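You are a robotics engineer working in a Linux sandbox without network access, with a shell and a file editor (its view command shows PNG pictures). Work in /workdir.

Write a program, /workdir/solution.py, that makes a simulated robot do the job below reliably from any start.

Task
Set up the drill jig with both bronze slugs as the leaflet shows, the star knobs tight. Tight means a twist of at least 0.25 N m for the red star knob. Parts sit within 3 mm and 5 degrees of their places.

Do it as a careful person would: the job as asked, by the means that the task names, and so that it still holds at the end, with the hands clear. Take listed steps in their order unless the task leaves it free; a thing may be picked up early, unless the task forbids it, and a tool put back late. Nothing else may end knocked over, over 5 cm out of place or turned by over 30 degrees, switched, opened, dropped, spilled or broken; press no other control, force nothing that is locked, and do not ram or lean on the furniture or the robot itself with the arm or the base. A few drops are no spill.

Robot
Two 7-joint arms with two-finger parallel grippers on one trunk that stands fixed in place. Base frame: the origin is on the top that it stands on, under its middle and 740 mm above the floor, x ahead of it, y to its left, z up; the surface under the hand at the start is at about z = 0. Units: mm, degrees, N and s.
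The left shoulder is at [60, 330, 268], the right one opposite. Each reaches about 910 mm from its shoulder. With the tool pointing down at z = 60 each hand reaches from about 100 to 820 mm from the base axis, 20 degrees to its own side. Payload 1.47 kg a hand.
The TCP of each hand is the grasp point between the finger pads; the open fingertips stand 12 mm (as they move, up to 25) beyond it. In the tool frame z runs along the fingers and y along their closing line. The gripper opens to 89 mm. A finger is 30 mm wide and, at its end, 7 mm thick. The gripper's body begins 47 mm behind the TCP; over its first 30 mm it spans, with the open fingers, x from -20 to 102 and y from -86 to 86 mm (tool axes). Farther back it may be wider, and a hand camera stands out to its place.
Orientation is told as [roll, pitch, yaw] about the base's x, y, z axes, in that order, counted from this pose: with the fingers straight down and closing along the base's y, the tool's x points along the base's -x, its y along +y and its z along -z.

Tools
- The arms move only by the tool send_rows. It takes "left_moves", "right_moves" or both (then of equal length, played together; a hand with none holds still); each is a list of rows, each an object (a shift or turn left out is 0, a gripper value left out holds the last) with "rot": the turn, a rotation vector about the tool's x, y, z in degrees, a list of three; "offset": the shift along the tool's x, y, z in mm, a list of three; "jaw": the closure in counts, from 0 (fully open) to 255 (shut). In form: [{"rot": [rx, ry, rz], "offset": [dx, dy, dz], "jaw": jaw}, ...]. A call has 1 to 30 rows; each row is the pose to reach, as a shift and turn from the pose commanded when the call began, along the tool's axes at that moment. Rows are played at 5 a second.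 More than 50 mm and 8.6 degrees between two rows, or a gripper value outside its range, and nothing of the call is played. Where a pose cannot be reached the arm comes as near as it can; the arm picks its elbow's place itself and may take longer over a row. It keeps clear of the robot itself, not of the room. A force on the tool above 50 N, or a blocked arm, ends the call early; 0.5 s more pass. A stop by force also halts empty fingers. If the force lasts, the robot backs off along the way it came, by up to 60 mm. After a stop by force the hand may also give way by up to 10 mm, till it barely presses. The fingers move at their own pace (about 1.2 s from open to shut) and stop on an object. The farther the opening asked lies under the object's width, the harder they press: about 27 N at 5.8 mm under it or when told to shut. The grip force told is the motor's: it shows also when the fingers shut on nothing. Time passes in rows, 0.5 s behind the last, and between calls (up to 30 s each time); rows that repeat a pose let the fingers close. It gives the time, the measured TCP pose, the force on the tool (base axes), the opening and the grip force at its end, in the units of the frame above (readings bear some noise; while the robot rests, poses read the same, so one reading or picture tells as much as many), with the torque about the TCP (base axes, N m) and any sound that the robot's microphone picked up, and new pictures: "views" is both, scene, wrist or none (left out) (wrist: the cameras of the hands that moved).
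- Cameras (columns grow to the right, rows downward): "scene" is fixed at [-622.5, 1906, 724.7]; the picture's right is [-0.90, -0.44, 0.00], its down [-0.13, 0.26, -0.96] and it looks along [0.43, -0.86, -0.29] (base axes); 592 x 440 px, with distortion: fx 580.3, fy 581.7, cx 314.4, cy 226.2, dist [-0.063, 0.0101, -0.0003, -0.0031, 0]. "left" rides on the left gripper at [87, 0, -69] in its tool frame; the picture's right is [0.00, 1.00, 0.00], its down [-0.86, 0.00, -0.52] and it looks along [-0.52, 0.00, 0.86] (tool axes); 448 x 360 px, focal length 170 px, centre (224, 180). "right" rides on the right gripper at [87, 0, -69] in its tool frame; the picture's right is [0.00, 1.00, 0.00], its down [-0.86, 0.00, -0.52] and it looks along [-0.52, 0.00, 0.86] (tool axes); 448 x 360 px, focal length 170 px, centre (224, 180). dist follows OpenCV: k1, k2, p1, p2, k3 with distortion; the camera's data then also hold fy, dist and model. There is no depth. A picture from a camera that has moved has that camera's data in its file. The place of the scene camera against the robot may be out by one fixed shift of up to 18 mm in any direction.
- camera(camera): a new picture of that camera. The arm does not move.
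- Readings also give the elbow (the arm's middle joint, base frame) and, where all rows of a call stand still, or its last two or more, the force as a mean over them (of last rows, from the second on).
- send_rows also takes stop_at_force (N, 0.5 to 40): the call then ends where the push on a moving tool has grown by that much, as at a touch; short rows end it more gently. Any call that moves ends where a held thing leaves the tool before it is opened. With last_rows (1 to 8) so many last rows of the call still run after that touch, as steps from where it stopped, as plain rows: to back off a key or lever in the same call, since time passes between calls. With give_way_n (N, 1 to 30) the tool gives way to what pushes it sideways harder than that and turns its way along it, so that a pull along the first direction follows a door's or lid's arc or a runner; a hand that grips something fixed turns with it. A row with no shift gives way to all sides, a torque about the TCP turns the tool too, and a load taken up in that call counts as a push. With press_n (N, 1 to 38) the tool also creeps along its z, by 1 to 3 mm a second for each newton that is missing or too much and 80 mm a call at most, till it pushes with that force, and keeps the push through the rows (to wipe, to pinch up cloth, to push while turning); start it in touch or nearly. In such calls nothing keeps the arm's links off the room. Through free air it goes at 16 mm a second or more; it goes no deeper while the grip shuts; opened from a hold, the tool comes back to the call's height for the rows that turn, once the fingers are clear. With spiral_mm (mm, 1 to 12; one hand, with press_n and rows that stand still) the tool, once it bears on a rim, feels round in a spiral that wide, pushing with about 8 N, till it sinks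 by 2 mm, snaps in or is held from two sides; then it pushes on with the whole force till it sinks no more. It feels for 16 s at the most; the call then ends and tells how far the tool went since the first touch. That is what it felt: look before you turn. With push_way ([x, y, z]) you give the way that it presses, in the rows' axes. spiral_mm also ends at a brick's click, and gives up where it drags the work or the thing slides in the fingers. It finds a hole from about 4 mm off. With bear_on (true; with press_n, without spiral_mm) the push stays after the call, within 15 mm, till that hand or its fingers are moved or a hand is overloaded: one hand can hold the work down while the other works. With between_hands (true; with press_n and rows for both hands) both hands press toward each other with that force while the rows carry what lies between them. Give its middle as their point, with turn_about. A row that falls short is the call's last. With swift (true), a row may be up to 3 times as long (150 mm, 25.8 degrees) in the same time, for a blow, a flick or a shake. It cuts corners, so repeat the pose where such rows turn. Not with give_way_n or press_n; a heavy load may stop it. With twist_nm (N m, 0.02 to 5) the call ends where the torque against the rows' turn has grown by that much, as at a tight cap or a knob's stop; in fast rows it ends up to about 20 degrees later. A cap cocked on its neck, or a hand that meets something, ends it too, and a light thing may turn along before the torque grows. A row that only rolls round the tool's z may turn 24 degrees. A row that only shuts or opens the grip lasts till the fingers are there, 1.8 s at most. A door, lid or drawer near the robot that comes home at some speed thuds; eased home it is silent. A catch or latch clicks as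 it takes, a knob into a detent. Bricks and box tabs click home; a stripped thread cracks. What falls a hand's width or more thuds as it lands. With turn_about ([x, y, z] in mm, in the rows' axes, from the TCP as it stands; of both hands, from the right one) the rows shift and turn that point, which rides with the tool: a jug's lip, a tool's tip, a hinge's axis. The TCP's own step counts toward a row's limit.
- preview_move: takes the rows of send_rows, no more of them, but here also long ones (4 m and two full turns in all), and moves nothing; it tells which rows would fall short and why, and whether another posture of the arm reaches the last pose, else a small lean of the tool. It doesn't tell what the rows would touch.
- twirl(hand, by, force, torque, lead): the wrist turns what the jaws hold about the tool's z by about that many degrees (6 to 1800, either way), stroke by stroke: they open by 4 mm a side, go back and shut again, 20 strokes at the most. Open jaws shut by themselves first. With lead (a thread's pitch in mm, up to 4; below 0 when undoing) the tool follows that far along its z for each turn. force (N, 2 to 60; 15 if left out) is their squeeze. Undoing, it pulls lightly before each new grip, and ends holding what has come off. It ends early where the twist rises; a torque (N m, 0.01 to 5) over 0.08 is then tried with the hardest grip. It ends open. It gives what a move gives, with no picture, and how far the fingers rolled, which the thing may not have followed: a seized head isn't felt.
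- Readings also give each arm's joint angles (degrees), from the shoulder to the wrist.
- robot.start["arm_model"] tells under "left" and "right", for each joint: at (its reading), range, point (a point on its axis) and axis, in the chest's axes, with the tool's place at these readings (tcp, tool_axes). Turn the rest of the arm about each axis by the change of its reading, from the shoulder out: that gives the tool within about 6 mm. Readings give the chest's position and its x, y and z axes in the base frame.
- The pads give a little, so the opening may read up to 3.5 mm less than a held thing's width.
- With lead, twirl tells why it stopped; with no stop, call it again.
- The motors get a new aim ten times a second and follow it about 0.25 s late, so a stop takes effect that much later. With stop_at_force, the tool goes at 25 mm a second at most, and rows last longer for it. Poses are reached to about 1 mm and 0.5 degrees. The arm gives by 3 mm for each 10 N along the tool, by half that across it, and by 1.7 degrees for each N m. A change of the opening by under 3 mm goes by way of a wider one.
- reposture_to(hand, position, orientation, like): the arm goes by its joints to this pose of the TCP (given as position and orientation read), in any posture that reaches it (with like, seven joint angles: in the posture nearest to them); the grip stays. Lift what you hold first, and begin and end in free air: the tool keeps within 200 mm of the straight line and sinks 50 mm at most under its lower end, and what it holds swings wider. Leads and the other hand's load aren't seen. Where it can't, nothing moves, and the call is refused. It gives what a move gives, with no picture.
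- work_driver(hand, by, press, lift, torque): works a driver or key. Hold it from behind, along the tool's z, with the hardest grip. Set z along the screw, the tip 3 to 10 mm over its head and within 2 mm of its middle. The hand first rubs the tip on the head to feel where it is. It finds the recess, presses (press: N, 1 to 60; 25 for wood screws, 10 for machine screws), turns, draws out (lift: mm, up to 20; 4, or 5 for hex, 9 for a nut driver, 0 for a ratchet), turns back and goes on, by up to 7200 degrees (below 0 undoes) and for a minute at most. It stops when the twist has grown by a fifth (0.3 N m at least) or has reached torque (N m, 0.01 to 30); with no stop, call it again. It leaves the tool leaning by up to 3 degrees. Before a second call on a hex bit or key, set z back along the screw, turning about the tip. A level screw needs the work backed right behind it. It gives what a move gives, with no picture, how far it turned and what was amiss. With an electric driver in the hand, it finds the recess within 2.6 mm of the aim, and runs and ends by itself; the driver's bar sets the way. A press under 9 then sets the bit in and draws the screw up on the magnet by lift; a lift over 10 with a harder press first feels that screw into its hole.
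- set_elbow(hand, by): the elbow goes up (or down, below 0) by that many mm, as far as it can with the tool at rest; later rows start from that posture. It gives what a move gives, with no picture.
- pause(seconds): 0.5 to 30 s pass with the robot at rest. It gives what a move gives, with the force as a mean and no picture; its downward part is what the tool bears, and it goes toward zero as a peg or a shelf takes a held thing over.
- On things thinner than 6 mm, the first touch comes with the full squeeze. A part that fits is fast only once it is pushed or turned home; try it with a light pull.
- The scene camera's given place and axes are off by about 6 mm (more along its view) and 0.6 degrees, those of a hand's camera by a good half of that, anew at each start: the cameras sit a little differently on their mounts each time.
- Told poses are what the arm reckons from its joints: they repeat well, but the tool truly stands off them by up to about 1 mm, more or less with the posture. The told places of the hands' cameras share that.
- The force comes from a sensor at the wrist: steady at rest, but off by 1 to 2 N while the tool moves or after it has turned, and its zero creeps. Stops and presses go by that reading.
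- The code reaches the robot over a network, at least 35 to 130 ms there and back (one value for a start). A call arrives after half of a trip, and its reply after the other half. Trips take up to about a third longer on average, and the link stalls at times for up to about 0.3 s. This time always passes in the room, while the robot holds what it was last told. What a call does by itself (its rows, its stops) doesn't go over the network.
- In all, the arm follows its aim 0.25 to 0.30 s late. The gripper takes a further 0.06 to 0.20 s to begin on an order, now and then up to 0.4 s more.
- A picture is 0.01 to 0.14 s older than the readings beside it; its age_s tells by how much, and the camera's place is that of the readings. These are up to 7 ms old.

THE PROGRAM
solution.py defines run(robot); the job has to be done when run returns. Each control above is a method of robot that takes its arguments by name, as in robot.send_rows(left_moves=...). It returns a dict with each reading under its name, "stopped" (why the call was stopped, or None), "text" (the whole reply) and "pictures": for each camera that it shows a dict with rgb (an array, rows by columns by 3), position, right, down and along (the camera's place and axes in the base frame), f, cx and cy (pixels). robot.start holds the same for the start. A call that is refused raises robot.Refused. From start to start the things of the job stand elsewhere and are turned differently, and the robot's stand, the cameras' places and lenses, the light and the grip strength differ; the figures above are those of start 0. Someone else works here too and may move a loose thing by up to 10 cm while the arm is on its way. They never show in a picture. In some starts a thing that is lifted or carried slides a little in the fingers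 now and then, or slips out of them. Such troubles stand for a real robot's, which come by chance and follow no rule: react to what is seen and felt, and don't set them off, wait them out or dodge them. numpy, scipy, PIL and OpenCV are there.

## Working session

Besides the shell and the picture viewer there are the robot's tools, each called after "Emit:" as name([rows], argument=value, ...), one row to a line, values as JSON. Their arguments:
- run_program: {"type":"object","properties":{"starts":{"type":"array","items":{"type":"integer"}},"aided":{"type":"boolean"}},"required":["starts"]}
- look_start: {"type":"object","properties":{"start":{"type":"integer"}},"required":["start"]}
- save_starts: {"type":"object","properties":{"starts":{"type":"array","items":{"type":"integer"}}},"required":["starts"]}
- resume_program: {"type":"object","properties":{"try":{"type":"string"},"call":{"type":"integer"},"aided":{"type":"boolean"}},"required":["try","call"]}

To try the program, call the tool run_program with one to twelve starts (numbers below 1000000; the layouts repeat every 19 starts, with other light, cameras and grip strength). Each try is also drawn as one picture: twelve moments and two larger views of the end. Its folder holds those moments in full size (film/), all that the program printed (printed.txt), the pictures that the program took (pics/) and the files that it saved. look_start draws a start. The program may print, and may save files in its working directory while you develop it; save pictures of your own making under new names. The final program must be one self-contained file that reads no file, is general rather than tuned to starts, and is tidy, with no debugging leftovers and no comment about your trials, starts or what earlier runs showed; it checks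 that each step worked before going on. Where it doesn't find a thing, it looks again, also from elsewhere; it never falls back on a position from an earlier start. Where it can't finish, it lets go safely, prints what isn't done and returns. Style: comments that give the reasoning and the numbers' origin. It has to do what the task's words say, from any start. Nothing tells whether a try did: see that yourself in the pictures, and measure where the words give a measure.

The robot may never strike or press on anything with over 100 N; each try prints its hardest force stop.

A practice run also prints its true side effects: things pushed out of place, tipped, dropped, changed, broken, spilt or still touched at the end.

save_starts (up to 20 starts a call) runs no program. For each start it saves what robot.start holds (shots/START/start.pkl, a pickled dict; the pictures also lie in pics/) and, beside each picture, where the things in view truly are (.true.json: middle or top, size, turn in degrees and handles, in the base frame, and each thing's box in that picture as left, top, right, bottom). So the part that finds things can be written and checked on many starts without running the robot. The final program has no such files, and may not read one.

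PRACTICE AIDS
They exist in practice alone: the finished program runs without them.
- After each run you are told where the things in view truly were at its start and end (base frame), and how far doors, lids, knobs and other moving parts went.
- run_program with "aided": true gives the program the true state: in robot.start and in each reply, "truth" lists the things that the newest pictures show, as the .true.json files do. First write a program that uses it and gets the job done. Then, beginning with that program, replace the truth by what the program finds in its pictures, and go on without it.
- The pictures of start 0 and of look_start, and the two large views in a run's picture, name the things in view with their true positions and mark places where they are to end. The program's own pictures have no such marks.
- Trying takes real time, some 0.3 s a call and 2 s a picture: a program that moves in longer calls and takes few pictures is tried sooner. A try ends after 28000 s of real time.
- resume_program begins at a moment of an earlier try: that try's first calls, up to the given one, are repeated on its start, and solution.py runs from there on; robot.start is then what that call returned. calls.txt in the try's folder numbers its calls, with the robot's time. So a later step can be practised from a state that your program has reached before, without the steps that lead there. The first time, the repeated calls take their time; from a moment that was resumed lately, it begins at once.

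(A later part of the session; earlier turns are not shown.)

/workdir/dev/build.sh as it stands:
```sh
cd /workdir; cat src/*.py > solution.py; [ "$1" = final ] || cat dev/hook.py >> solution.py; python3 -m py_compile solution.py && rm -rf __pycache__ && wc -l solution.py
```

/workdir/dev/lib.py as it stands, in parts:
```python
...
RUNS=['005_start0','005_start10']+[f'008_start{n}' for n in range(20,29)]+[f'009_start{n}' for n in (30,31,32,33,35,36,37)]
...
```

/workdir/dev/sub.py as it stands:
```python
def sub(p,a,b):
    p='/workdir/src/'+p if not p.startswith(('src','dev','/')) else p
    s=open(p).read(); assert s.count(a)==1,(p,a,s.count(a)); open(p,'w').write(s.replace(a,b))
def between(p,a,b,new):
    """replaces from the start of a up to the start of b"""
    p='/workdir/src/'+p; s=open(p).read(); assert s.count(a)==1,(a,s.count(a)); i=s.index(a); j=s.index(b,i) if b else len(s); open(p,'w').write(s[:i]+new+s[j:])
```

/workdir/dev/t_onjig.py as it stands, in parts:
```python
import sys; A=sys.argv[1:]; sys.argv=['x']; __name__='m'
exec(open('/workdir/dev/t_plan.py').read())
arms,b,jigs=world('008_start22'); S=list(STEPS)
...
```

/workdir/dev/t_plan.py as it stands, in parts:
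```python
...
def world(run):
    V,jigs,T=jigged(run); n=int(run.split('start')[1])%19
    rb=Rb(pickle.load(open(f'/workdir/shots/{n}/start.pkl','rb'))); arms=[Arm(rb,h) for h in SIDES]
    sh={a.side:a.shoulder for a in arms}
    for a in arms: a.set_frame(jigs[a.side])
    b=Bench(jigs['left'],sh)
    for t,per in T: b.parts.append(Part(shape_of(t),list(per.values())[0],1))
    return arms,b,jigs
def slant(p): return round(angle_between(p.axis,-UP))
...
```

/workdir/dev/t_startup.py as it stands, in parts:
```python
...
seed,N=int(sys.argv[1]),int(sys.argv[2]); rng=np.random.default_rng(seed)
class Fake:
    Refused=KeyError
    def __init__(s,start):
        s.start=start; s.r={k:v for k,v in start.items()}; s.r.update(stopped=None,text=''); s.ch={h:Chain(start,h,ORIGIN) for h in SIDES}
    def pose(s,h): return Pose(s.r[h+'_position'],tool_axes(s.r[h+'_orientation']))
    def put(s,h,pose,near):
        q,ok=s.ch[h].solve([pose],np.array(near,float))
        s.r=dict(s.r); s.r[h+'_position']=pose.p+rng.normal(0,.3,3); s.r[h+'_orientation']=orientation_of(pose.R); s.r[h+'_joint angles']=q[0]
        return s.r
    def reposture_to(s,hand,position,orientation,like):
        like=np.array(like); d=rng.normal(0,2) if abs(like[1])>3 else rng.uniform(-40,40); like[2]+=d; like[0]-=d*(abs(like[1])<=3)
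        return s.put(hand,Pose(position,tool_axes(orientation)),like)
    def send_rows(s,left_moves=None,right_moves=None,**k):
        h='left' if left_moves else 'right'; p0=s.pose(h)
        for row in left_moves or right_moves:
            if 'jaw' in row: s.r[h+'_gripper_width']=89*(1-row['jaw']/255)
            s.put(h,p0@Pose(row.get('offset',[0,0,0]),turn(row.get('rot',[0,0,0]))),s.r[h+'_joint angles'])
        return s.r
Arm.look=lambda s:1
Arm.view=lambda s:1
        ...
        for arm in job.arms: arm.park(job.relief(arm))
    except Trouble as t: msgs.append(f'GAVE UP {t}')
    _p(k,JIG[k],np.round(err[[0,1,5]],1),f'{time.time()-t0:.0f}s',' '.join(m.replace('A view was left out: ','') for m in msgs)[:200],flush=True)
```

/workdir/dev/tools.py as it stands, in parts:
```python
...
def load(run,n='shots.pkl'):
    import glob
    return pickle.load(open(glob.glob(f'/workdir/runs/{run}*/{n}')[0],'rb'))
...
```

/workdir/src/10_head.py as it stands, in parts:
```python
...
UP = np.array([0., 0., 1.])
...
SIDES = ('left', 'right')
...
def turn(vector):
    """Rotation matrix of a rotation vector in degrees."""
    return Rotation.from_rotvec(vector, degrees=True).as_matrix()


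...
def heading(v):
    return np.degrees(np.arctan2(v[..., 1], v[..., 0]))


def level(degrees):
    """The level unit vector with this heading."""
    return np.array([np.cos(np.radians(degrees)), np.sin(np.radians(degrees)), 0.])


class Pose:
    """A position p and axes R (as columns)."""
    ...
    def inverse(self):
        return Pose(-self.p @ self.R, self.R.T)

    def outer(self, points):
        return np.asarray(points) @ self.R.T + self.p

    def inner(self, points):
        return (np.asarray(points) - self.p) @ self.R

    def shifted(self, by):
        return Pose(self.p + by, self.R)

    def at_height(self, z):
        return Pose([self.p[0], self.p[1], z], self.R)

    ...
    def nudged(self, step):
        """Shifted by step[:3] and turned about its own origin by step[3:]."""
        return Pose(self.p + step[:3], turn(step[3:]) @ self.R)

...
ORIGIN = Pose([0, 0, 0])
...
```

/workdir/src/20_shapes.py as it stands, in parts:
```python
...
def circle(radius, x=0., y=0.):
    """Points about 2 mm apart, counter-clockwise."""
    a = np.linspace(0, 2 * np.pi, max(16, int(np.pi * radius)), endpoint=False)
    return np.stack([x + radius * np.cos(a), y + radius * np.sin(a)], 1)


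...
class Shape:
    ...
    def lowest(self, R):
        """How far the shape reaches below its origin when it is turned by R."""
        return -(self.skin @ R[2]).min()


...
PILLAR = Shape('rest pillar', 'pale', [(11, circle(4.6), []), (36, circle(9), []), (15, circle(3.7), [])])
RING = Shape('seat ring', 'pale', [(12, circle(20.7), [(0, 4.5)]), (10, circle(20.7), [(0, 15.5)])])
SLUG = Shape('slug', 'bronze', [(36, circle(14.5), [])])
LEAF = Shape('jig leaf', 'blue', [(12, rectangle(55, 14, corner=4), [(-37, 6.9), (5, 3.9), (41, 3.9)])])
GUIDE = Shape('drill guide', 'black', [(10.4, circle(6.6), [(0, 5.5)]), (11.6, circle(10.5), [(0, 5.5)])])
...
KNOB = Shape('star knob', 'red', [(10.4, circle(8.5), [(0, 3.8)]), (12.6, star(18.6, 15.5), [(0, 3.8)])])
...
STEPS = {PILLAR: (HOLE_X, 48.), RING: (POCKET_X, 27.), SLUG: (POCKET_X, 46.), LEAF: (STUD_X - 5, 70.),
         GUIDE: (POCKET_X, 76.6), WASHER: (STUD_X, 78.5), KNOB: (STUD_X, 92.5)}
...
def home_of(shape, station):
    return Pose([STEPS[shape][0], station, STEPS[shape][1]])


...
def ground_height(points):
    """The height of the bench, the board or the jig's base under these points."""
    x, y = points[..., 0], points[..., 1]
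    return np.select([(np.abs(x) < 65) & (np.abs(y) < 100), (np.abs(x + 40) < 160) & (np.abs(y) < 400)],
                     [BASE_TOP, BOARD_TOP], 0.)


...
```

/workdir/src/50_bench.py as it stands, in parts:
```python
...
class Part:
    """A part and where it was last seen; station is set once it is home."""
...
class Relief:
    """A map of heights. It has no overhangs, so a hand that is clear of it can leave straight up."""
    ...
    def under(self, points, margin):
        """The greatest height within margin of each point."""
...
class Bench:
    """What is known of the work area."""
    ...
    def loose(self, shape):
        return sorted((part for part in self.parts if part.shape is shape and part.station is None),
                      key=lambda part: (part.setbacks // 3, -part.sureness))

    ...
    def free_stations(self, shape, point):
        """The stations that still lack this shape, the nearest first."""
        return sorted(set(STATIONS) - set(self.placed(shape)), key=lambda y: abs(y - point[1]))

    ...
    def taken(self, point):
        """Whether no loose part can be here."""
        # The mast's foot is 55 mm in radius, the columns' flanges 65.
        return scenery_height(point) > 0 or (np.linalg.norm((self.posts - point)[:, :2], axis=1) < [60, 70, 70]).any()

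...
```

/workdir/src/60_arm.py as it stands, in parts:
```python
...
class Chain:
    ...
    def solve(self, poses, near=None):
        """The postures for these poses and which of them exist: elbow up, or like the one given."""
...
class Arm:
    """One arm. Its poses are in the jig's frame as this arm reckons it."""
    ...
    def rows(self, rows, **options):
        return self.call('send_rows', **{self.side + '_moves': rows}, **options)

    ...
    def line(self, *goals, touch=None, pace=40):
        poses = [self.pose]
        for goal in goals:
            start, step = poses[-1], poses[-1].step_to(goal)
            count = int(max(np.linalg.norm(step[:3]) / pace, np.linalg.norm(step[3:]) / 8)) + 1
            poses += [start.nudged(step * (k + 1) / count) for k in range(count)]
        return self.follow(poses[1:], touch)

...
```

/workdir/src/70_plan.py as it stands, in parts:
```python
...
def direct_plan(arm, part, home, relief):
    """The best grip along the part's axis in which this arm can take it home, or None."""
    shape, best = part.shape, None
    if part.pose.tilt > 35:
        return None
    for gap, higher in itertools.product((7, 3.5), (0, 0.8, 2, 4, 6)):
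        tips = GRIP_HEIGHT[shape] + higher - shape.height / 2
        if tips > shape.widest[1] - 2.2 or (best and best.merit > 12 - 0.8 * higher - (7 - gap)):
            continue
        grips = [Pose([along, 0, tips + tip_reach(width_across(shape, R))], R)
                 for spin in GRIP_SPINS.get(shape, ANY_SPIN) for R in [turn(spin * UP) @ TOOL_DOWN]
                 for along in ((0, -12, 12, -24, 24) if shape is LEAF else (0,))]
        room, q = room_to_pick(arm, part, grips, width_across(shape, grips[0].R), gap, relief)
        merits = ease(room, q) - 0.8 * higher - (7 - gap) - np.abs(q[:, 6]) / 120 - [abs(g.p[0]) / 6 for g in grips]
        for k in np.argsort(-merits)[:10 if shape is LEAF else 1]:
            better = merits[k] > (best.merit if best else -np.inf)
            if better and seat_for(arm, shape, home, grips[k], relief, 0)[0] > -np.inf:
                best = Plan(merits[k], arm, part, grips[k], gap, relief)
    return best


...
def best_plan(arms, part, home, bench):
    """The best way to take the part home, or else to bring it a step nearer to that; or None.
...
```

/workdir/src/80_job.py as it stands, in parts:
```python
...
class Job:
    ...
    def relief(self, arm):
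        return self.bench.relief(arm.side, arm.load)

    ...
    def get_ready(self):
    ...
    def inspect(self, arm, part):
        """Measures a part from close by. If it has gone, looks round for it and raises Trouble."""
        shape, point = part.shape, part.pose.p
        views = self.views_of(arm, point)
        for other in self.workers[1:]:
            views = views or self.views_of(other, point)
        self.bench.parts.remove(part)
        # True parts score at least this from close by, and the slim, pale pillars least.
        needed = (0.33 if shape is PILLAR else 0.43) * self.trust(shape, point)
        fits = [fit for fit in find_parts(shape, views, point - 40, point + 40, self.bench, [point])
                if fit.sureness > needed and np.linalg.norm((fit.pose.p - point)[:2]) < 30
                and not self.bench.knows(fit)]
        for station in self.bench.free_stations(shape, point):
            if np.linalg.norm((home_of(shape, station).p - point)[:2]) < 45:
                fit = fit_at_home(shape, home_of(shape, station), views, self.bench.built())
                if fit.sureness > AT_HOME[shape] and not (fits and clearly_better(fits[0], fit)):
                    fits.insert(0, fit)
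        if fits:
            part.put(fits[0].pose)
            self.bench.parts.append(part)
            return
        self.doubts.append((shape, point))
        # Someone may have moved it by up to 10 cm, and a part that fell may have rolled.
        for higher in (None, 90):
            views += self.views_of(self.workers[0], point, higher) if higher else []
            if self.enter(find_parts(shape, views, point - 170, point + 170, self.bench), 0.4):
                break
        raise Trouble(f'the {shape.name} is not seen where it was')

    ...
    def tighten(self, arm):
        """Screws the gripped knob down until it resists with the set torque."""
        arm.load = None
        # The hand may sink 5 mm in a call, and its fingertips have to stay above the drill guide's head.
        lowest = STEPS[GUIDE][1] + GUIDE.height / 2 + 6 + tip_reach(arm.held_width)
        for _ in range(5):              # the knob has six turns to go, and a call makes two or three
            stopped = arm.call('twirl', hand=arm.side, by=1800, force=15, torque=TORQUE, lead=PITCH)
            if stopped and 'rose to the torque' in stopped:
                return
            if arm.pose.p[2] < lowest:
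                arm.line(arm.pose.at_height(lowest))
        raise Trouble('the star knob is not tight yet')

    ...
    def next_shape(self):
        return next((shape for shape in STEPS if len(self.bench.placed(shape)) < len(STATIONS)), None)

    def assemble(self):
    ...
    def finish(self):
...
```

```bash
cd /workdir; cat > dev/t_whole.py <<'E'
"""The whole job against a kinematic stand-in, with truth for eyes: looks for dead ends of planner and logic."""
import sys; A=sys.argv[1:]; sys.argv=['x']; __name__='m'
exec(open('/workdir/dev/t_plan.py').read())
import traceback
src=open('/workdir/dev/t_startup.py').read()
exec(src[src.index('class Fake'):src.index('Arm.look=')])
_p=print; msgs=[]
def print(*a): msgs.append(a[0])
MISHAPS=(Trouble,)
Arm.look=lambda s:1
Arm.view=lambda s,in_hand=False:1
board_tint=lambda v,j:0
S={}
class F:
    def __init__(s,shape,pose,sure=.9): s.shape,s.pose,s.sureness,s.support,s.explained=shape,pose,sure,sure,100*sure
def find_parts(shape,views,low,high,bench,*a):
    if not views: return []
    return [F(shape,t.pose.shifted(np.r_[rng.normal(0,.3,2),0])) for t in S['truth'] if t.shape is shape and t.station is None and (t.pose.p[:2]>low[:2]).all() and (t.pose.p[:2]<high[:2]).all()]
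def fit_at_home(shape,pose,views,others):
    T=[t for t in S['truth'] if t.shape is shape and np.linalg.norm(t.pose.p-pose.p)<12]
    return F(shape,T[0].pose) if T and views else F(shape,pose,0.05)
fit_in_hand=lambda sh,h,v:F(sh,h)
sight_home=lambda sh,st,*a:home_of(sh,st)
def scatter(t,about,lo,hi,tip):
    b=S['job'].bench; tb=Bench.__new__(Bench); tb.__dict__=dict(b.__dict__,parts=S['truth']); rel=tb.relief('left',t); shape=t.shape
    for k in range(400):
        p=about+rng.uniform(lo,hi+k/4)*level(rng.uniform(0,360))
        R=turn(rng.uniform(0,360)*UP)@turn([0,rng.choice({PILLAR:[0,90,90,90],SLUG:[0,90],GUIDE:[0,90,180],KNOB:[0,57,180],RING:[0,0,180]}.get(shape,[0])),0]) if tip else t.pose.R
        p[2]=ground_height(p)+shape.lowest(R); sk=Pose(p,R).outer(shape.skin)
        if (rel.under(sk,2)<=ground_height(p)+.1).all() and not b.taken(p) and p[0]>-400: return t.put(Pose(p,R))
class Whole(Fake):
    def twirl(s,**k): return dict(s.r,stopped='rose to the torque')
    def pause(s,**k): return s.r
    def send_rows(s,left_moves=None,right_moves=None,**k):
        h='left' if left_moves else 'right'; rows=left_moves or right_moves; arm=S['job'].arms[SIDES.index(h)]
        r=dict(Fake.send_rows(s,left_moves,right_moves,**k))
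        if len(rows)>3:     # the elbow drifts under rows
            q=np.array(r[h+'_joint angles']); d=rng.normal(0,1.2*len(rows)**.5); q[2]+=d; q2,ok=s.ch[h].solve([s.pose(h)],q)
            if ok[0]: s.r[h+'_joint angles']=r[h+'_joint angles']=q2[0]
        if rows[0].get('jaw')==255:
            t=S['t']
            if rng.random()<.03 and S['moved']<2 and np.linalg.norm(t.pose.p[:2])>110: S['moved']+=1; scatter(t,t.pose.p,40,100,False); msgs.append(f'moved {t.shape.name}')
            else: s.r[h+'_gripper_width']=r[h+'_gripper_width']=S['plan'].width
        elif arm.load and len(rows)>4 and arm.pose.p[2]>60 and rng.random()<SLIP:
            s.r[h+'_gripper_width']=r[h+'_gripper_width']=0; scatter(S['t'],arm.pose.p.copy(),0,50,True)
        return r
def wrap(name,before=None,after=None):
    f=getattr(Job,name)
    def g(*a):
        if before: before(*a)
        r=f(*a)
        if after: after(*a)
        return r
    setattr(Job,name,g)
def g0(j,part,plan): S['plan']=plan; S['t']=min((t for t in S['truth'] if t.shape is part.shape),key=lambda t:np.linalg.norm(t.pose.p-part.pose.p))
wrap('grasp',g0)
def lg(j,arm,pose): S['part']=arm.load
wrap('let_go',lg,lambda j,a,p:S['t'].put(S['part'].pose))
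wrap('insert',None,lambda j,a,st:S['t'].put(home_of(S['t'].shape,st)))
def bk(j,part,st,v):
    for t in S['truth']:
        if t.shape is part.shape and np.linalg.norm(t.pose.p-home_of(t.shape,st).p)<3: t.station=st
wrap('book',None,bk)
def feel_in(j,arm,seat):
    goal=seat@arm.held.inverse(); load=arm.load; arm.line(goal.at_height(arm.pose.p[2])); arm.line(goal); return 0
Job.feel_in=feel_in
SLIP=.06; W={}
for n in range(int(A[0]),int(A[1]),int(A[2])):
    rng=np.random.default_rng(n); run=RUNS[n%len(RUNS)]
    if run not in W: arms,b,jigs=world(run); W[run]=jigs['left'],[(p.shape,p.pose) for p in b.parts],arms[0].robot.start
    true,parts,start=W[run]; rb=Whole(start); job=S['job']=Job(rb); S['truth']=[Part(sh,p,1) for sh,p in parts]; S['moved']=0
    find_jig=lambda v:true.nudged(np.r_[rng.normal(0,6,2),0,0,0,rng.normal(0,1.2)])
    calibrate=lambda v,j:(job.arms[1].frame.inverse()@true.nudged(np.r_[rng.normal(0,1,2),0,0,0,rng.normal(0,.2)]),ORIGIN,.6)
    msgs.clear(); t0=time.time()
    try:
        try: job.get_ready(); job.assemble()
        except Trouble as t: msgs.append(f'GAVE UP {t}')
        job.finish()
    except Exception: msgs.append('CRASH '+traceback.format_exc()[-600:])
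    from collections import Counter
    odd=Counter(m for m in msgs if not any(w in m for w in('is set','slipped','not seen where','moved','shut at 0')))
    left=[(t.shape.name,t.pose.p.round().tolist(),round(t.pose.tilt)) for t in S['truth'] if t.station is None][:2]
    _p(n,run,f'{time.time()-t0:.0f}s slips',sum('slipped' in m for m in msgs),dict(odd),left or '',flush=True)
E
(OMP_NUM_THREADS=1 timeout 500 python3 dev/t_whole.py 0 200 2 > /tmp/w0.txt 2>&1 & OMP_NUM_THREADS=1 timeout 500 python3 dev/t_whole.py 1 200 2 > /tmp/w1.txt 2>&1; wait); cut -c1-420 /tmp/w0.txt /tmp/w1.txt
```

```text
0 005_start0 24s slips 1 {"Setback: the fingers can't get at the jig leaf.": 2, 'CRASH  self.advance(part) if part else self.search(shape)\n                                    ~~~~~~~~~~~^^^^^^^\n  File "/workdir/src/80_job.py", line 127, in search\n    fits.append(fit_at_home(shape, home, nearest_views(views, home.p, 3), self.bench.built()))\n                                         ~~~~~~~~~~~~~^^^^^^^^^^^^^^^^^^\n
2 008_start20 16s slips 1 {'CRASH  self.advance(part) if part else self.search(shape)\n                                    ~~~~~~~~~~~^^^^^^^\n  File "/workdir/src/80_job.py", line 127, in search\n    fits.append(fit_at_home(shape, home, nearest_views(views, home.p, 3), self.bench.built()))\n                                         ~~~~~~~~~~~~~^^^^^^^^^^^^^^^^^^\n  File "/workdir/src/40_find.py", line 69, in nearest
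4 008_start22 25s slips 0 {} 
6 008_start24 10s slips 1 {'CRASH  self.advance(part) if part else self.search(shape)\n                                    ~~~~~~~~~~~^^^^^^^\n  File "/workdir/src/80_job.py", line 127, in search\n    fits.append(fit_at_home(shape, home, nearest_views(views, home.p, 3), self.bench.built()))\n                                         ~~~~~~~~~~~~~^^^^^^^^^^^^^^^^^^\n  File "/workdir/src/40_find.py", line 69, in nearest
8 008_start26 29s slips 1 {} 
10 008_start28 9s slips 1 {'CRASH  self.advance(part) if part else self.search(shape)\n                                    ~~~~~~~~~~~^^^^^^^\n  File "/workdir/src/80_job.py", line 127, in search\n    fits.append(fit_at_home(shape, home, nearest_views(views, home.p, 3), self.bench.built()))\n                                         ~~~~~~~~~~~~~^^^^^^^^^^^^^^^^^^\n  File "/workdir/src/40_find.py", line 69, in nearest
12 009_start31 12s slips 1 {'CRASH  self.advance(part) if part else self.search(shape)\n                                    ~~~~~~~~~~~^^^^^^^\n  File "/workdir/src/80_job.py", line 127, in search\n    fits.append(fit_at_home(shape, home, nearest_views(views, home.p, 3), self.bench.built()))\n                                         ~~~~~~~~~~~~~^^^^^^^^^^^^^^^^^^\n  File "/workdir/src/40_find.py", line 69, in neares
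14 009_start33 4s slips 1 {'CRASH  self.advance(part) if part else self.search(shape)\n                                    ~~~~~~~~~~~^^^^^^^\n  File "/workdir/src/80_job.py", line 127, in search\n    fits.append(fit_at_home(shape, home, nearest_views(views, home.p, 3), self.bench.built()))\n                                         ~~~~~~~~~~~~~^^^^^^^^^^^^^^^^^^\n  File "/workdir/src/40_find.py", line 69, in nearest
16 009_start36 5s slips 1 {'CRASH  self.advance(part) if part else self.search(shape)\n                                    ~~~~~~~~~~~^^^^^^^\n  File "/workdir/src/80_job.py", line 127, in search\n    fits.append(fit_at_home(shape, home, nearest_views(views, home.p, 3), self.bench.built()))\n                                         ~~~~~~~~~~~~~^^^^^^^^^^^^^^^^^^\n  File "/workdir/src/40_find.py", line 69, in nearest
18 005_start0 47s slips 1 {} 
20 008_start20 4s slips 1 {'CRASH  self.advance(part) if part else self.search(shape)\n                                    ~~~~~~~~~~~^^^^^^^\n  File "/workdir/src/80_job.py", line 127, in search\n    fits.append(fit_at_home(shape, home, nearest_views(views, home.p, 3), self.bench.built()))\n                                         ~~~~~~~~~~~~~^^^^^^^^^^^^^^^^^^\n  File "/workdir/src/40_find.py", line 69, in nearest
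22 008_start22 21s slips 0 {} 
24 008_start24 22s slips 0 {} 
26 008_start26 7s slips 1 {'CRASH  self.advance(part) if part else self.search(shape)\n                                    ~~~~~~~~~~~^^^^^^^\n  File "/workdir/src/80_job.py", line 127, in search\n    fits.append(fit_at_home(shape, home, nearest_views(views, home.p, 3), self.bench.built()))\n                                         ~~~~~~~~~~~~~^^^^^^^^^^^^^^^^^^\n  File "/workdir/src/40_find.py", line 69, in nearest
28 008_start28 21s slips 0 {} 
30 009_start31 28s slips 0 {} 
32 009_start33 14s slips 1 {'CRASH  self.advance(part) if part else self.search(shape)\n                                    ~~~~~~~~~~~^^^^^^^\n  File "/workdir/src/80_job.py", line 127, in search\n    fits.append(fit_at_home(shape, home, nearest_views(views, home.p, 3), self.bench.built()))\n                                         ~~~~~~~~~~~~~^^^^^^^^^^^^^^^^^^\n  File "/workdir/src/40_find.py", line 69, in neares
34 009_start36 22s slips 0 {} 
36 005_start0 4s slips 1 {'CRASH  self.advance(part) if part else self.search(shape)\n                                    ~~~~~~~~~~~^^^^^^^\n  File "/workdir/src/80_job.py", line 127, in search\n    fits.append(fit_at_home(shape, home, nearest_views(views, home.p, 3), self.bench.built()))\n                                         ~~~~~~~~~~~~~^^^^^^^^^^^^^^^^^^\n  File "/workdir/src/40_find.py", line 69, in nearest_
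38 008_start20 16s slips 0 {} 
40 008_start22 20s slips 0 {} 
42 008_start24 15s slips 1 {'CRASH  self.advance(part) if part else self.search(shape)\n                                    ~~~~~~~~~~~^^^^^^^\n  File "/workdir/src/80_job.py", line 127, in search\n    fits.append(fit_at_home(shape, home, nearest_views(views, home.p, 3), self.bench.built()))\n                                         ~~~~~~~~~~~~~^^^^^^^^^^^^^^^^^^\n  File "/workdir/src/40_find.py", line 69, in neares
44 008_start26 24s slips 1 {} 
46 008_start28 15s slips 1 {'CRASH  self.advance(part) if part else self.search(shape)\n                                    ~~~~~~~~~~~^^^^^^^\n  File "/workdir/src/80_job.py", line 127, in search\n    fits.append(fit_at_home(shape, home, nearest_views(views, home.p, 3), self.bench.built()))\n                                         ~~~~~~~~~~~~~^^^^^^^^^^^^^^^^^^\n  File "/workdir/src/40_find.py", line 69, in neares
48 009_start31 38s slips 2 {} 
50 009_start33 6s slips 1 {'CRASH  self.advance(part) if part else self.search(shape)\n                                    ~~~~~~~~~~~^^^^^^^\n  File "/workdir/src/80_job.py", line 127, in search\n    fits.append(fit_at_home(shape, home, nearest_views(views, home.p, 3), self.bench.built()))\n                                         ~~~~~~~~~~~~~^^^^^^^^^^^^^^^^^^\n  File "/workdir/src/40_find.py", line 69, in nearest
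1 005_start10 31s slips 0 {} 
3 008_start21 24s slips 0 {} 
5 008_start23 27s slips 1 {'CRASH  self.advance(part) if part else self.search(shape)\n                                    ~~~~~~~~~~~^^^^^^^\n  File "/workdir/src/80_job.py", line 127, in search\n    fits.append(fit_at_home(shape, home, nearest_views(views, home.p, 3), self.bench.built()))\n                                         ~~~~~~~~~~~~~^^^^^^^^^^^^^^^^^^\n  File "/workdir/src/40_find.py", line 69, in nearest
7 008_start25 18s slips 0 {} 
9 008_start27 12s slips 1 {'CRASH  self.advance(part) if part else self.search(shape)\n                                    ~~~~~~~~~~~^^^^^^^\n  File "/workdir/src/80_job.py", line 127, in search\n    fits.append(fit_at_home(shape, home, nearest_views(views, home.p, 3), self.bench.built()))\n                                         ~~~~~~~~~~~~~^^^^^^^^^^^^^^^^^^\n  File "/workdir/src/40_find.py", line 69, in nearest
11 009_start30 35s slips 0 {} 
13 009_start32 6s slips 1 {'CRASH  self.advance(part) if part else self.search(shape)\n                                    ~~~~~~~~~~~^^^^^^^\n  File "/workdir/src/80_job.py", line 127, in search\n    fits.append(fit_at_home(shape, home, nearest_views(views, home.p, 3), self.bench.built()))\n                                         ~~~~~~~~~~~~~^^^^^^^^^^^^^^^^^^\n  File "/workdir/src/40_find.py", line 69, in nearest
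15 009_start35 29s slips 0 {} 
17 009_start37 34s slips 2 {} 
19 005_start10 32s slips 1 {} 
21 008_start21 5s slips 1 {'CRASH  self.advance(part) if part else self.search(shape)\n                                    ~~~~~~~~~~~^^^^^^^\n  File "/workdir/src/80_job.py", line 127, in search\n    fits.append(fit_at_home(shape, home, nearest_views(views, home.p, 3), self.bench.built()))\n                                         ~~~~~~~~~~~~~^^^^^^^^^^^^^^^^^^\n  File "/workdir/src/40_find.py", line 69, in nearest
23 008_start23 19s slips 1 {'CRASH  self.advance(part) if part else self.search(shape)\n                                    ~~~~~~~~~~~^^^^^^^\n  File "/workdir/src/80_job.py", line 127, in search\n    fits.append(fit_at_home(shape, home, nearest_views(views, home.p, 3), self.bench.built()))\n                                         ~~~~~~~~~~~~~^^^^^^^^^^^^^^^^^^\n  File "/workdir/src/40_find.py", line 69, in neares
25 008_start25 18s slips 2 {'CRASH  self.advance(part) if part else self.search(shape)\n                                    ~~~~~~~~~~~^^^^^^^\n  File "/workdir/src/80_job.py", line 127, in search\n    fits.append(fit_at_home(shape, home, nearest_views(views, home.p, 3), self.bench.built()))\n                                         ~~~~~~~~~~~~~^^^^^^^^^^^^^^^^^^\n  File "/workdir/src/40_find.py", line 69, in neares
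27 008_start27 23s slips 3 {'CRASH  self.advance(part) if part else self.search(shape)\n                                    ~~~~~~~~~~~^^^^^^^\n  File "/workdir/src/80_job.py", line 127, in search\n    fits.append(fit_at_home(shape, home, nearest_views(views, home.p, 3), self.bench.built()))\n                                         ~~~~~~~~~~~~~^^^^^^^^^^^^^^^^^^\n  File "/workdir/src/40_find.py", line 69, in neares
29 009_start30 22s slips 2 {'CRASH  self.advance(part) if part else self.search(shape)\n                                    ~~~~~~~~~~~^^^^^^^\n  File "/workdir/src/80_job.py", line 127, in search\n    fits.append(fit_at_home(shape, home, nearest_views(views, home.p, 3), self.bench.built()))\n                                         ~~~~~~~~~~~~~^^^^^^^^^^^^^^^^^^\n  File "/workdir/src/40_find.py", line 69, in neares
31 009_start32 27s slips 0 {} 
33 009_start35 18s slips 2 {'CRASH  self.advance(part) if part else self.search(shape)\n                                    ~~~~~~~~~~~^^^^^^^\n  File "/workdir/src/80_job.py", line 127, in search\n    fits.append(fit_at_home(shape, home, nearest_views(views, home.p, 3), self.bench.built()))\n                                         ~~~~~~~~~~~~~^^^^^^^^^^^^^^^^^^\n  File "/workdir/src/40_find.py", line 69, in neares
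35 009_start37 22s slips 0 {} 
37 005_start10 5s slips 1 {'CRASH  self.advance(part) if part else self.search(shape)\n                                    ~~~~~~~~~~~^^^^^^^\n  File "/workdir/src/80_job.py", line 127, in search\n    fits.append(fit_at_home(shape, home, nearest_views(views, home.p, 3), self.bench.built()))\n                                         ~~~~~~~~~~~~~^^^^^^^^^^^^^^^^^^\n  File "/workdir/src/40_find.py", line 69, in nearest
39 008_start21 25s slips 1 {} 
41 008_start23 22s slips 0 {} 
43 008_start25 4s slips 1 {'CRASH  self.advance(part) if part else self.search(shape)\n                                    ~~~~~~~~~~~^^^^^^^\n  File "/workdir/src/80_job.py", line 127, in search\n    fits.append(fit_at_home(shape, home, nearest_views(views, home.p, 3), self.bench.built()))\n                                         ~~~~~~~~~~~~~^^^^^^^^^^^^^^^^^^\n  File "/workdir/src/40_find.py", line 69, in nearest
45 008_start27 5s slips 1 {'CRASH  self.advance(part) if part else self.search(shape)\n                                    ~~~~~~~~~~~^^^^^^^\n  File "/workdir/src/80_job.py", line 127, in search\n    fits.append(fit_at_home(shape, home, nearest_views(views, home.p, 3), self.bench.built()))\n                                         ~~~~~~~~~~~~~^^^^^^^^^^^^^^^^^^\n  File "/workdir/src/40_find.py", line 69, in nearest
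```

```bash
cd /workdir; python3 - <<'E'
s=open('dev/t_whole.py').read()
s=s.replace("board_tint=lambda v,j:0","board_tint=lambda v,j:0\nnearest_views=lambda v,p,n:v")
s=s.replace("scatter(S['t'],arm.pose.p.copy(),0,50,True)","scatter(S['t'],arm.frame.inner(s.pose(h).p),0,60,True)")
s=s.replace("arm.pose.p[2]>60 and","s.pose(h).p[2]>60 and").replace("SLIP=.06","SLIP=.12")
s=s.replace("[-600:]","[-200:]")
s=s.replace("    _p(n,run,","    _p(n,run,")
open('dev/t_whole.py','w').write(s)
E
(OMP_NUM_THREADS=1 timeout 570 python3 dev/t_whole.py 0 200 2 > /tmp/w0.txt 2>&1 & OMP_NUM_THREADS=1 timeout 570 python3 dev/t_whole.py 1 200 2 > /tmp/w1.txt 2>&1; wait); cat /tmp/w0.txt /tmp/w1.txt | wc -l; cat /tmp/w0.txt /tmp/w1.txt | grep -v "{} $" | cut -c1-420
```

```text
27
10 008_start28 58s slips 2 {"Setback: the fingers can't get at the jig leaf.": 14, 'GAVE UP a jig leaf could not be set': 1, 'Not done:': 1} [('drill guide', [-130.0, 310.0, 19.0], 0), ('washer', [-154.0, 176.0, 17.0], 0)]
12 009_start31 71s slips 3 {"Setback: the fingers can't get at the jig leaf.": 12, 'GAVE UP a jig leaf could not be set': 1, 'Not done:': 1} [('drill guide', [-185.0, 100.0, 20.0], 0), ('washer', [-154.0, 175.0, 18.0], 0)]
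3 008_start21 48s slips 1 {"Setback: the fingers can't get at the jig leaf.": 15, 'GAVE UP a jig leaf could not be set': 1, 'Not done:': 1} [('jig leaf', [50.0, 78.0, 34.0], 0), ('drill guide', [-85.0, 278.0, 19.0], 0)]
11 009_start30 84s slips 6 {'Setback: the pose is out of reach.': 1} 
```

```bash
cd /workdir; python3 - <<'E'
s=open('dev/t_whole.py').read()
s=s.replace("if t.station is None][:2]","if t.station is None and t.shape is job.next_shape()]")
s=s.replace("round(t.pose.tilt)) for","round(t.pose.tilt),round(heading(t.pose.R[:,0]))) for")
s=s.replace("    from collections import Counter","    if left_over:=job.next_shape(): pickle.dump((run,[(t.shape.name,t.pose.p,t.pose.R,t.station) for t in S['truth']],left_over.name),open(f'/tmp/dead{n}.pkl','wb'))\n    from collections import Counter")
open('dev/t_whole.py','w').write(s)
E
(OMP_NUM_THREADS=1 python3 dev/t_whole.py 10 13 2 > /tmp/w0.txt 2>&1 & OMP_NUM_THREADS=1 python3 dev/t_whole.py 3 4 2 > /tmp/w1.txt 2>&1; wait); cat /tmp/w0.txt /tmp/w1.txt | cut -c1-420
cat > dev/t_dead.py <<'E'
import sys; A=sys.argv[1:]; sys.argv=['x']; __name__='m'
exec(open('/workdir/dev/t_plan.py').read())
tiles=[]
for n in A:
    run,T,name=pickle.load(open(f'/tmp/dead{n}.pkl','rb')); arms,b,jigs=world(run); by={s.name:s for s in STEPS}
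    b.parts=[]
    for nm,p,R,st in T: b.parts.append(Part(by[nm],Pose(p,R),1)); b.parts[-1].station=st
    part=b.loose(by[name])[0]; pl=best_plan(arms,part,home_of(part.shape,b.free_stations(part.shape,part.pose.p)[0]),b)
    print(n,name,part.pose.p.round(),pl and (round(pl.merit,1),slant(pl.pick),pl.aside and pl.aside.p.round()))
    h=b.relief('left',part).grown[0]; c=np.int32((part.pose.p[:2]-Relief.LOW)/2); im=np.uint8(np.clip(h[c[0]-70:c[0]+70,c[1]-70:c[1]+70]*2.2,0,255))
    im=cv2.cvtColor(cv2.resize(im,None,fx=3,fy=3,interpolation=cv2.INTER_NEAREST),cv2.COLOR_GRAY2BGR)
    for q in part.pose.outer(part.shape.skin): cv2.circle(im,(int((q[1]-part.pose.p[1])*1.5+210),int((q[0]-part.pose.p[0])*1.5+210)),1,(0,0,255),-1)
    tiles.append(im[::-1,::-1])
tiles+=[tiles[0]*0]*(-len(tiles)%3)
cv2.imwrite('/workdir/v/dead.png',np.vstack([np.hstack(tiles[i:i+3]) for i in range(0,len(tiles),3)]))
E
python3 dev/t_dead.py 3 10 12
```

```text
10 008_start28 53s slips 2 {"Setback: the fingers can't get at the jig leaf.": 14, 'GAVE UP a jig leaf could not be set': 1, 'Not done:': 1} [('jig leaf', [6.0, 51.0, 34.0], 0, 97)]
12 009_start31 66s slips 3 {"Setback: the fingers can't get at the jig leaf.": 12, 'GAVE UP a jig leaf could not be set': 1, 'Not done:': 1} [('jig leaf', [-45.0, -9.0, 34.0], 0, -167)]
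3 008_start21 46s slips 1 {"Setback: the fingers can't get at the jig leaf.": 15, 'GAVE UP a jig leaf could not be set': 1, 'Not done:': 1} [('jig leaf', [50.0, 78.0, 34.0], 0, 147)]
3 jig leaf [50. 78. 34.] None
10 jig leaf [ 6. 51. 34.] None
12 jig leaf [-45.  -9.  34.] None
```

View /workdir/v/dead.png

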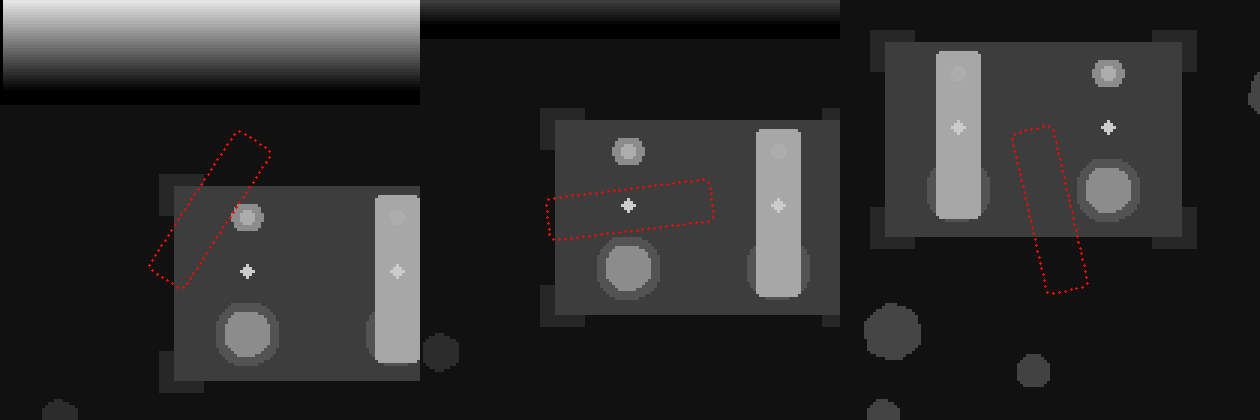

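```bash
cd /workdir; python3 - <<'E'
exec(open('/workdir/dev/sub.py').read())
sub('70_plan.py',"for along in ((0, -12, 12, -24, 24) if shape is LEAF else (0,))]","for along in (range(-48, 49, 12) if shape is LEAF else (0,))]")
E
bash dev/build.sh final; python3 dev/t_dead.py 3 10 12
sed -i 's/^SLIP=.12/SLIP=.25/' dev/t_whole.py
(OMP_NUM_THREADS=1 timeout 540 python3 dev/t_whole.py 30 200 2 > /tmp/w0.txt 2>&1 & OMP_NUM_THREADS=1 timeout 540 python3 dev/t_whole.py 31 200 2 > /tmp/w1.txt 2>&1; wait); cat /tmp/w0.txt /tmp/w1.txt | wc -l; cat /tmp/w0.txt /tmp/w1.txt | awk '{s+=$5} END {print s" slips"}'; cat /tmp/w0.txt /tmp/w1.txt | grep -v "{} $" | cut -c1-420
```

```text
1924 solution.py
3 jig leaf [50. 78. 34.] (np.float64(5.4), 0, None)
10 jig leaf [ 6. 51. 34.] (np.float64(6.0), 0, None)
12 jig leaf [-45.  -9.  34.] (np.float64(5.8), 0, None)
15
102 slips
40 008_start22 84s slips 13 {"Setback: the fingers can't get at the jig leaf.": 12, 'GAVE UP a jig leaf could not be set': 1, 'Not done:': 1} [('jig leaf', [15.0, -85.0, 34.0], 0, -174)]
```

```bash
cd /workdir; bash dev/build.sh final; cp solution.py dev/final_026.py; grep -c HOOK solution.py; (OMP_NUM_THREADS=1 nohup nice -n 19 timeout 3000 python3 dev/t_whole.py 60 400 1 > /tmp/w2.txt 2>&1 &)
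```

```text
1924 solution.py
0
```

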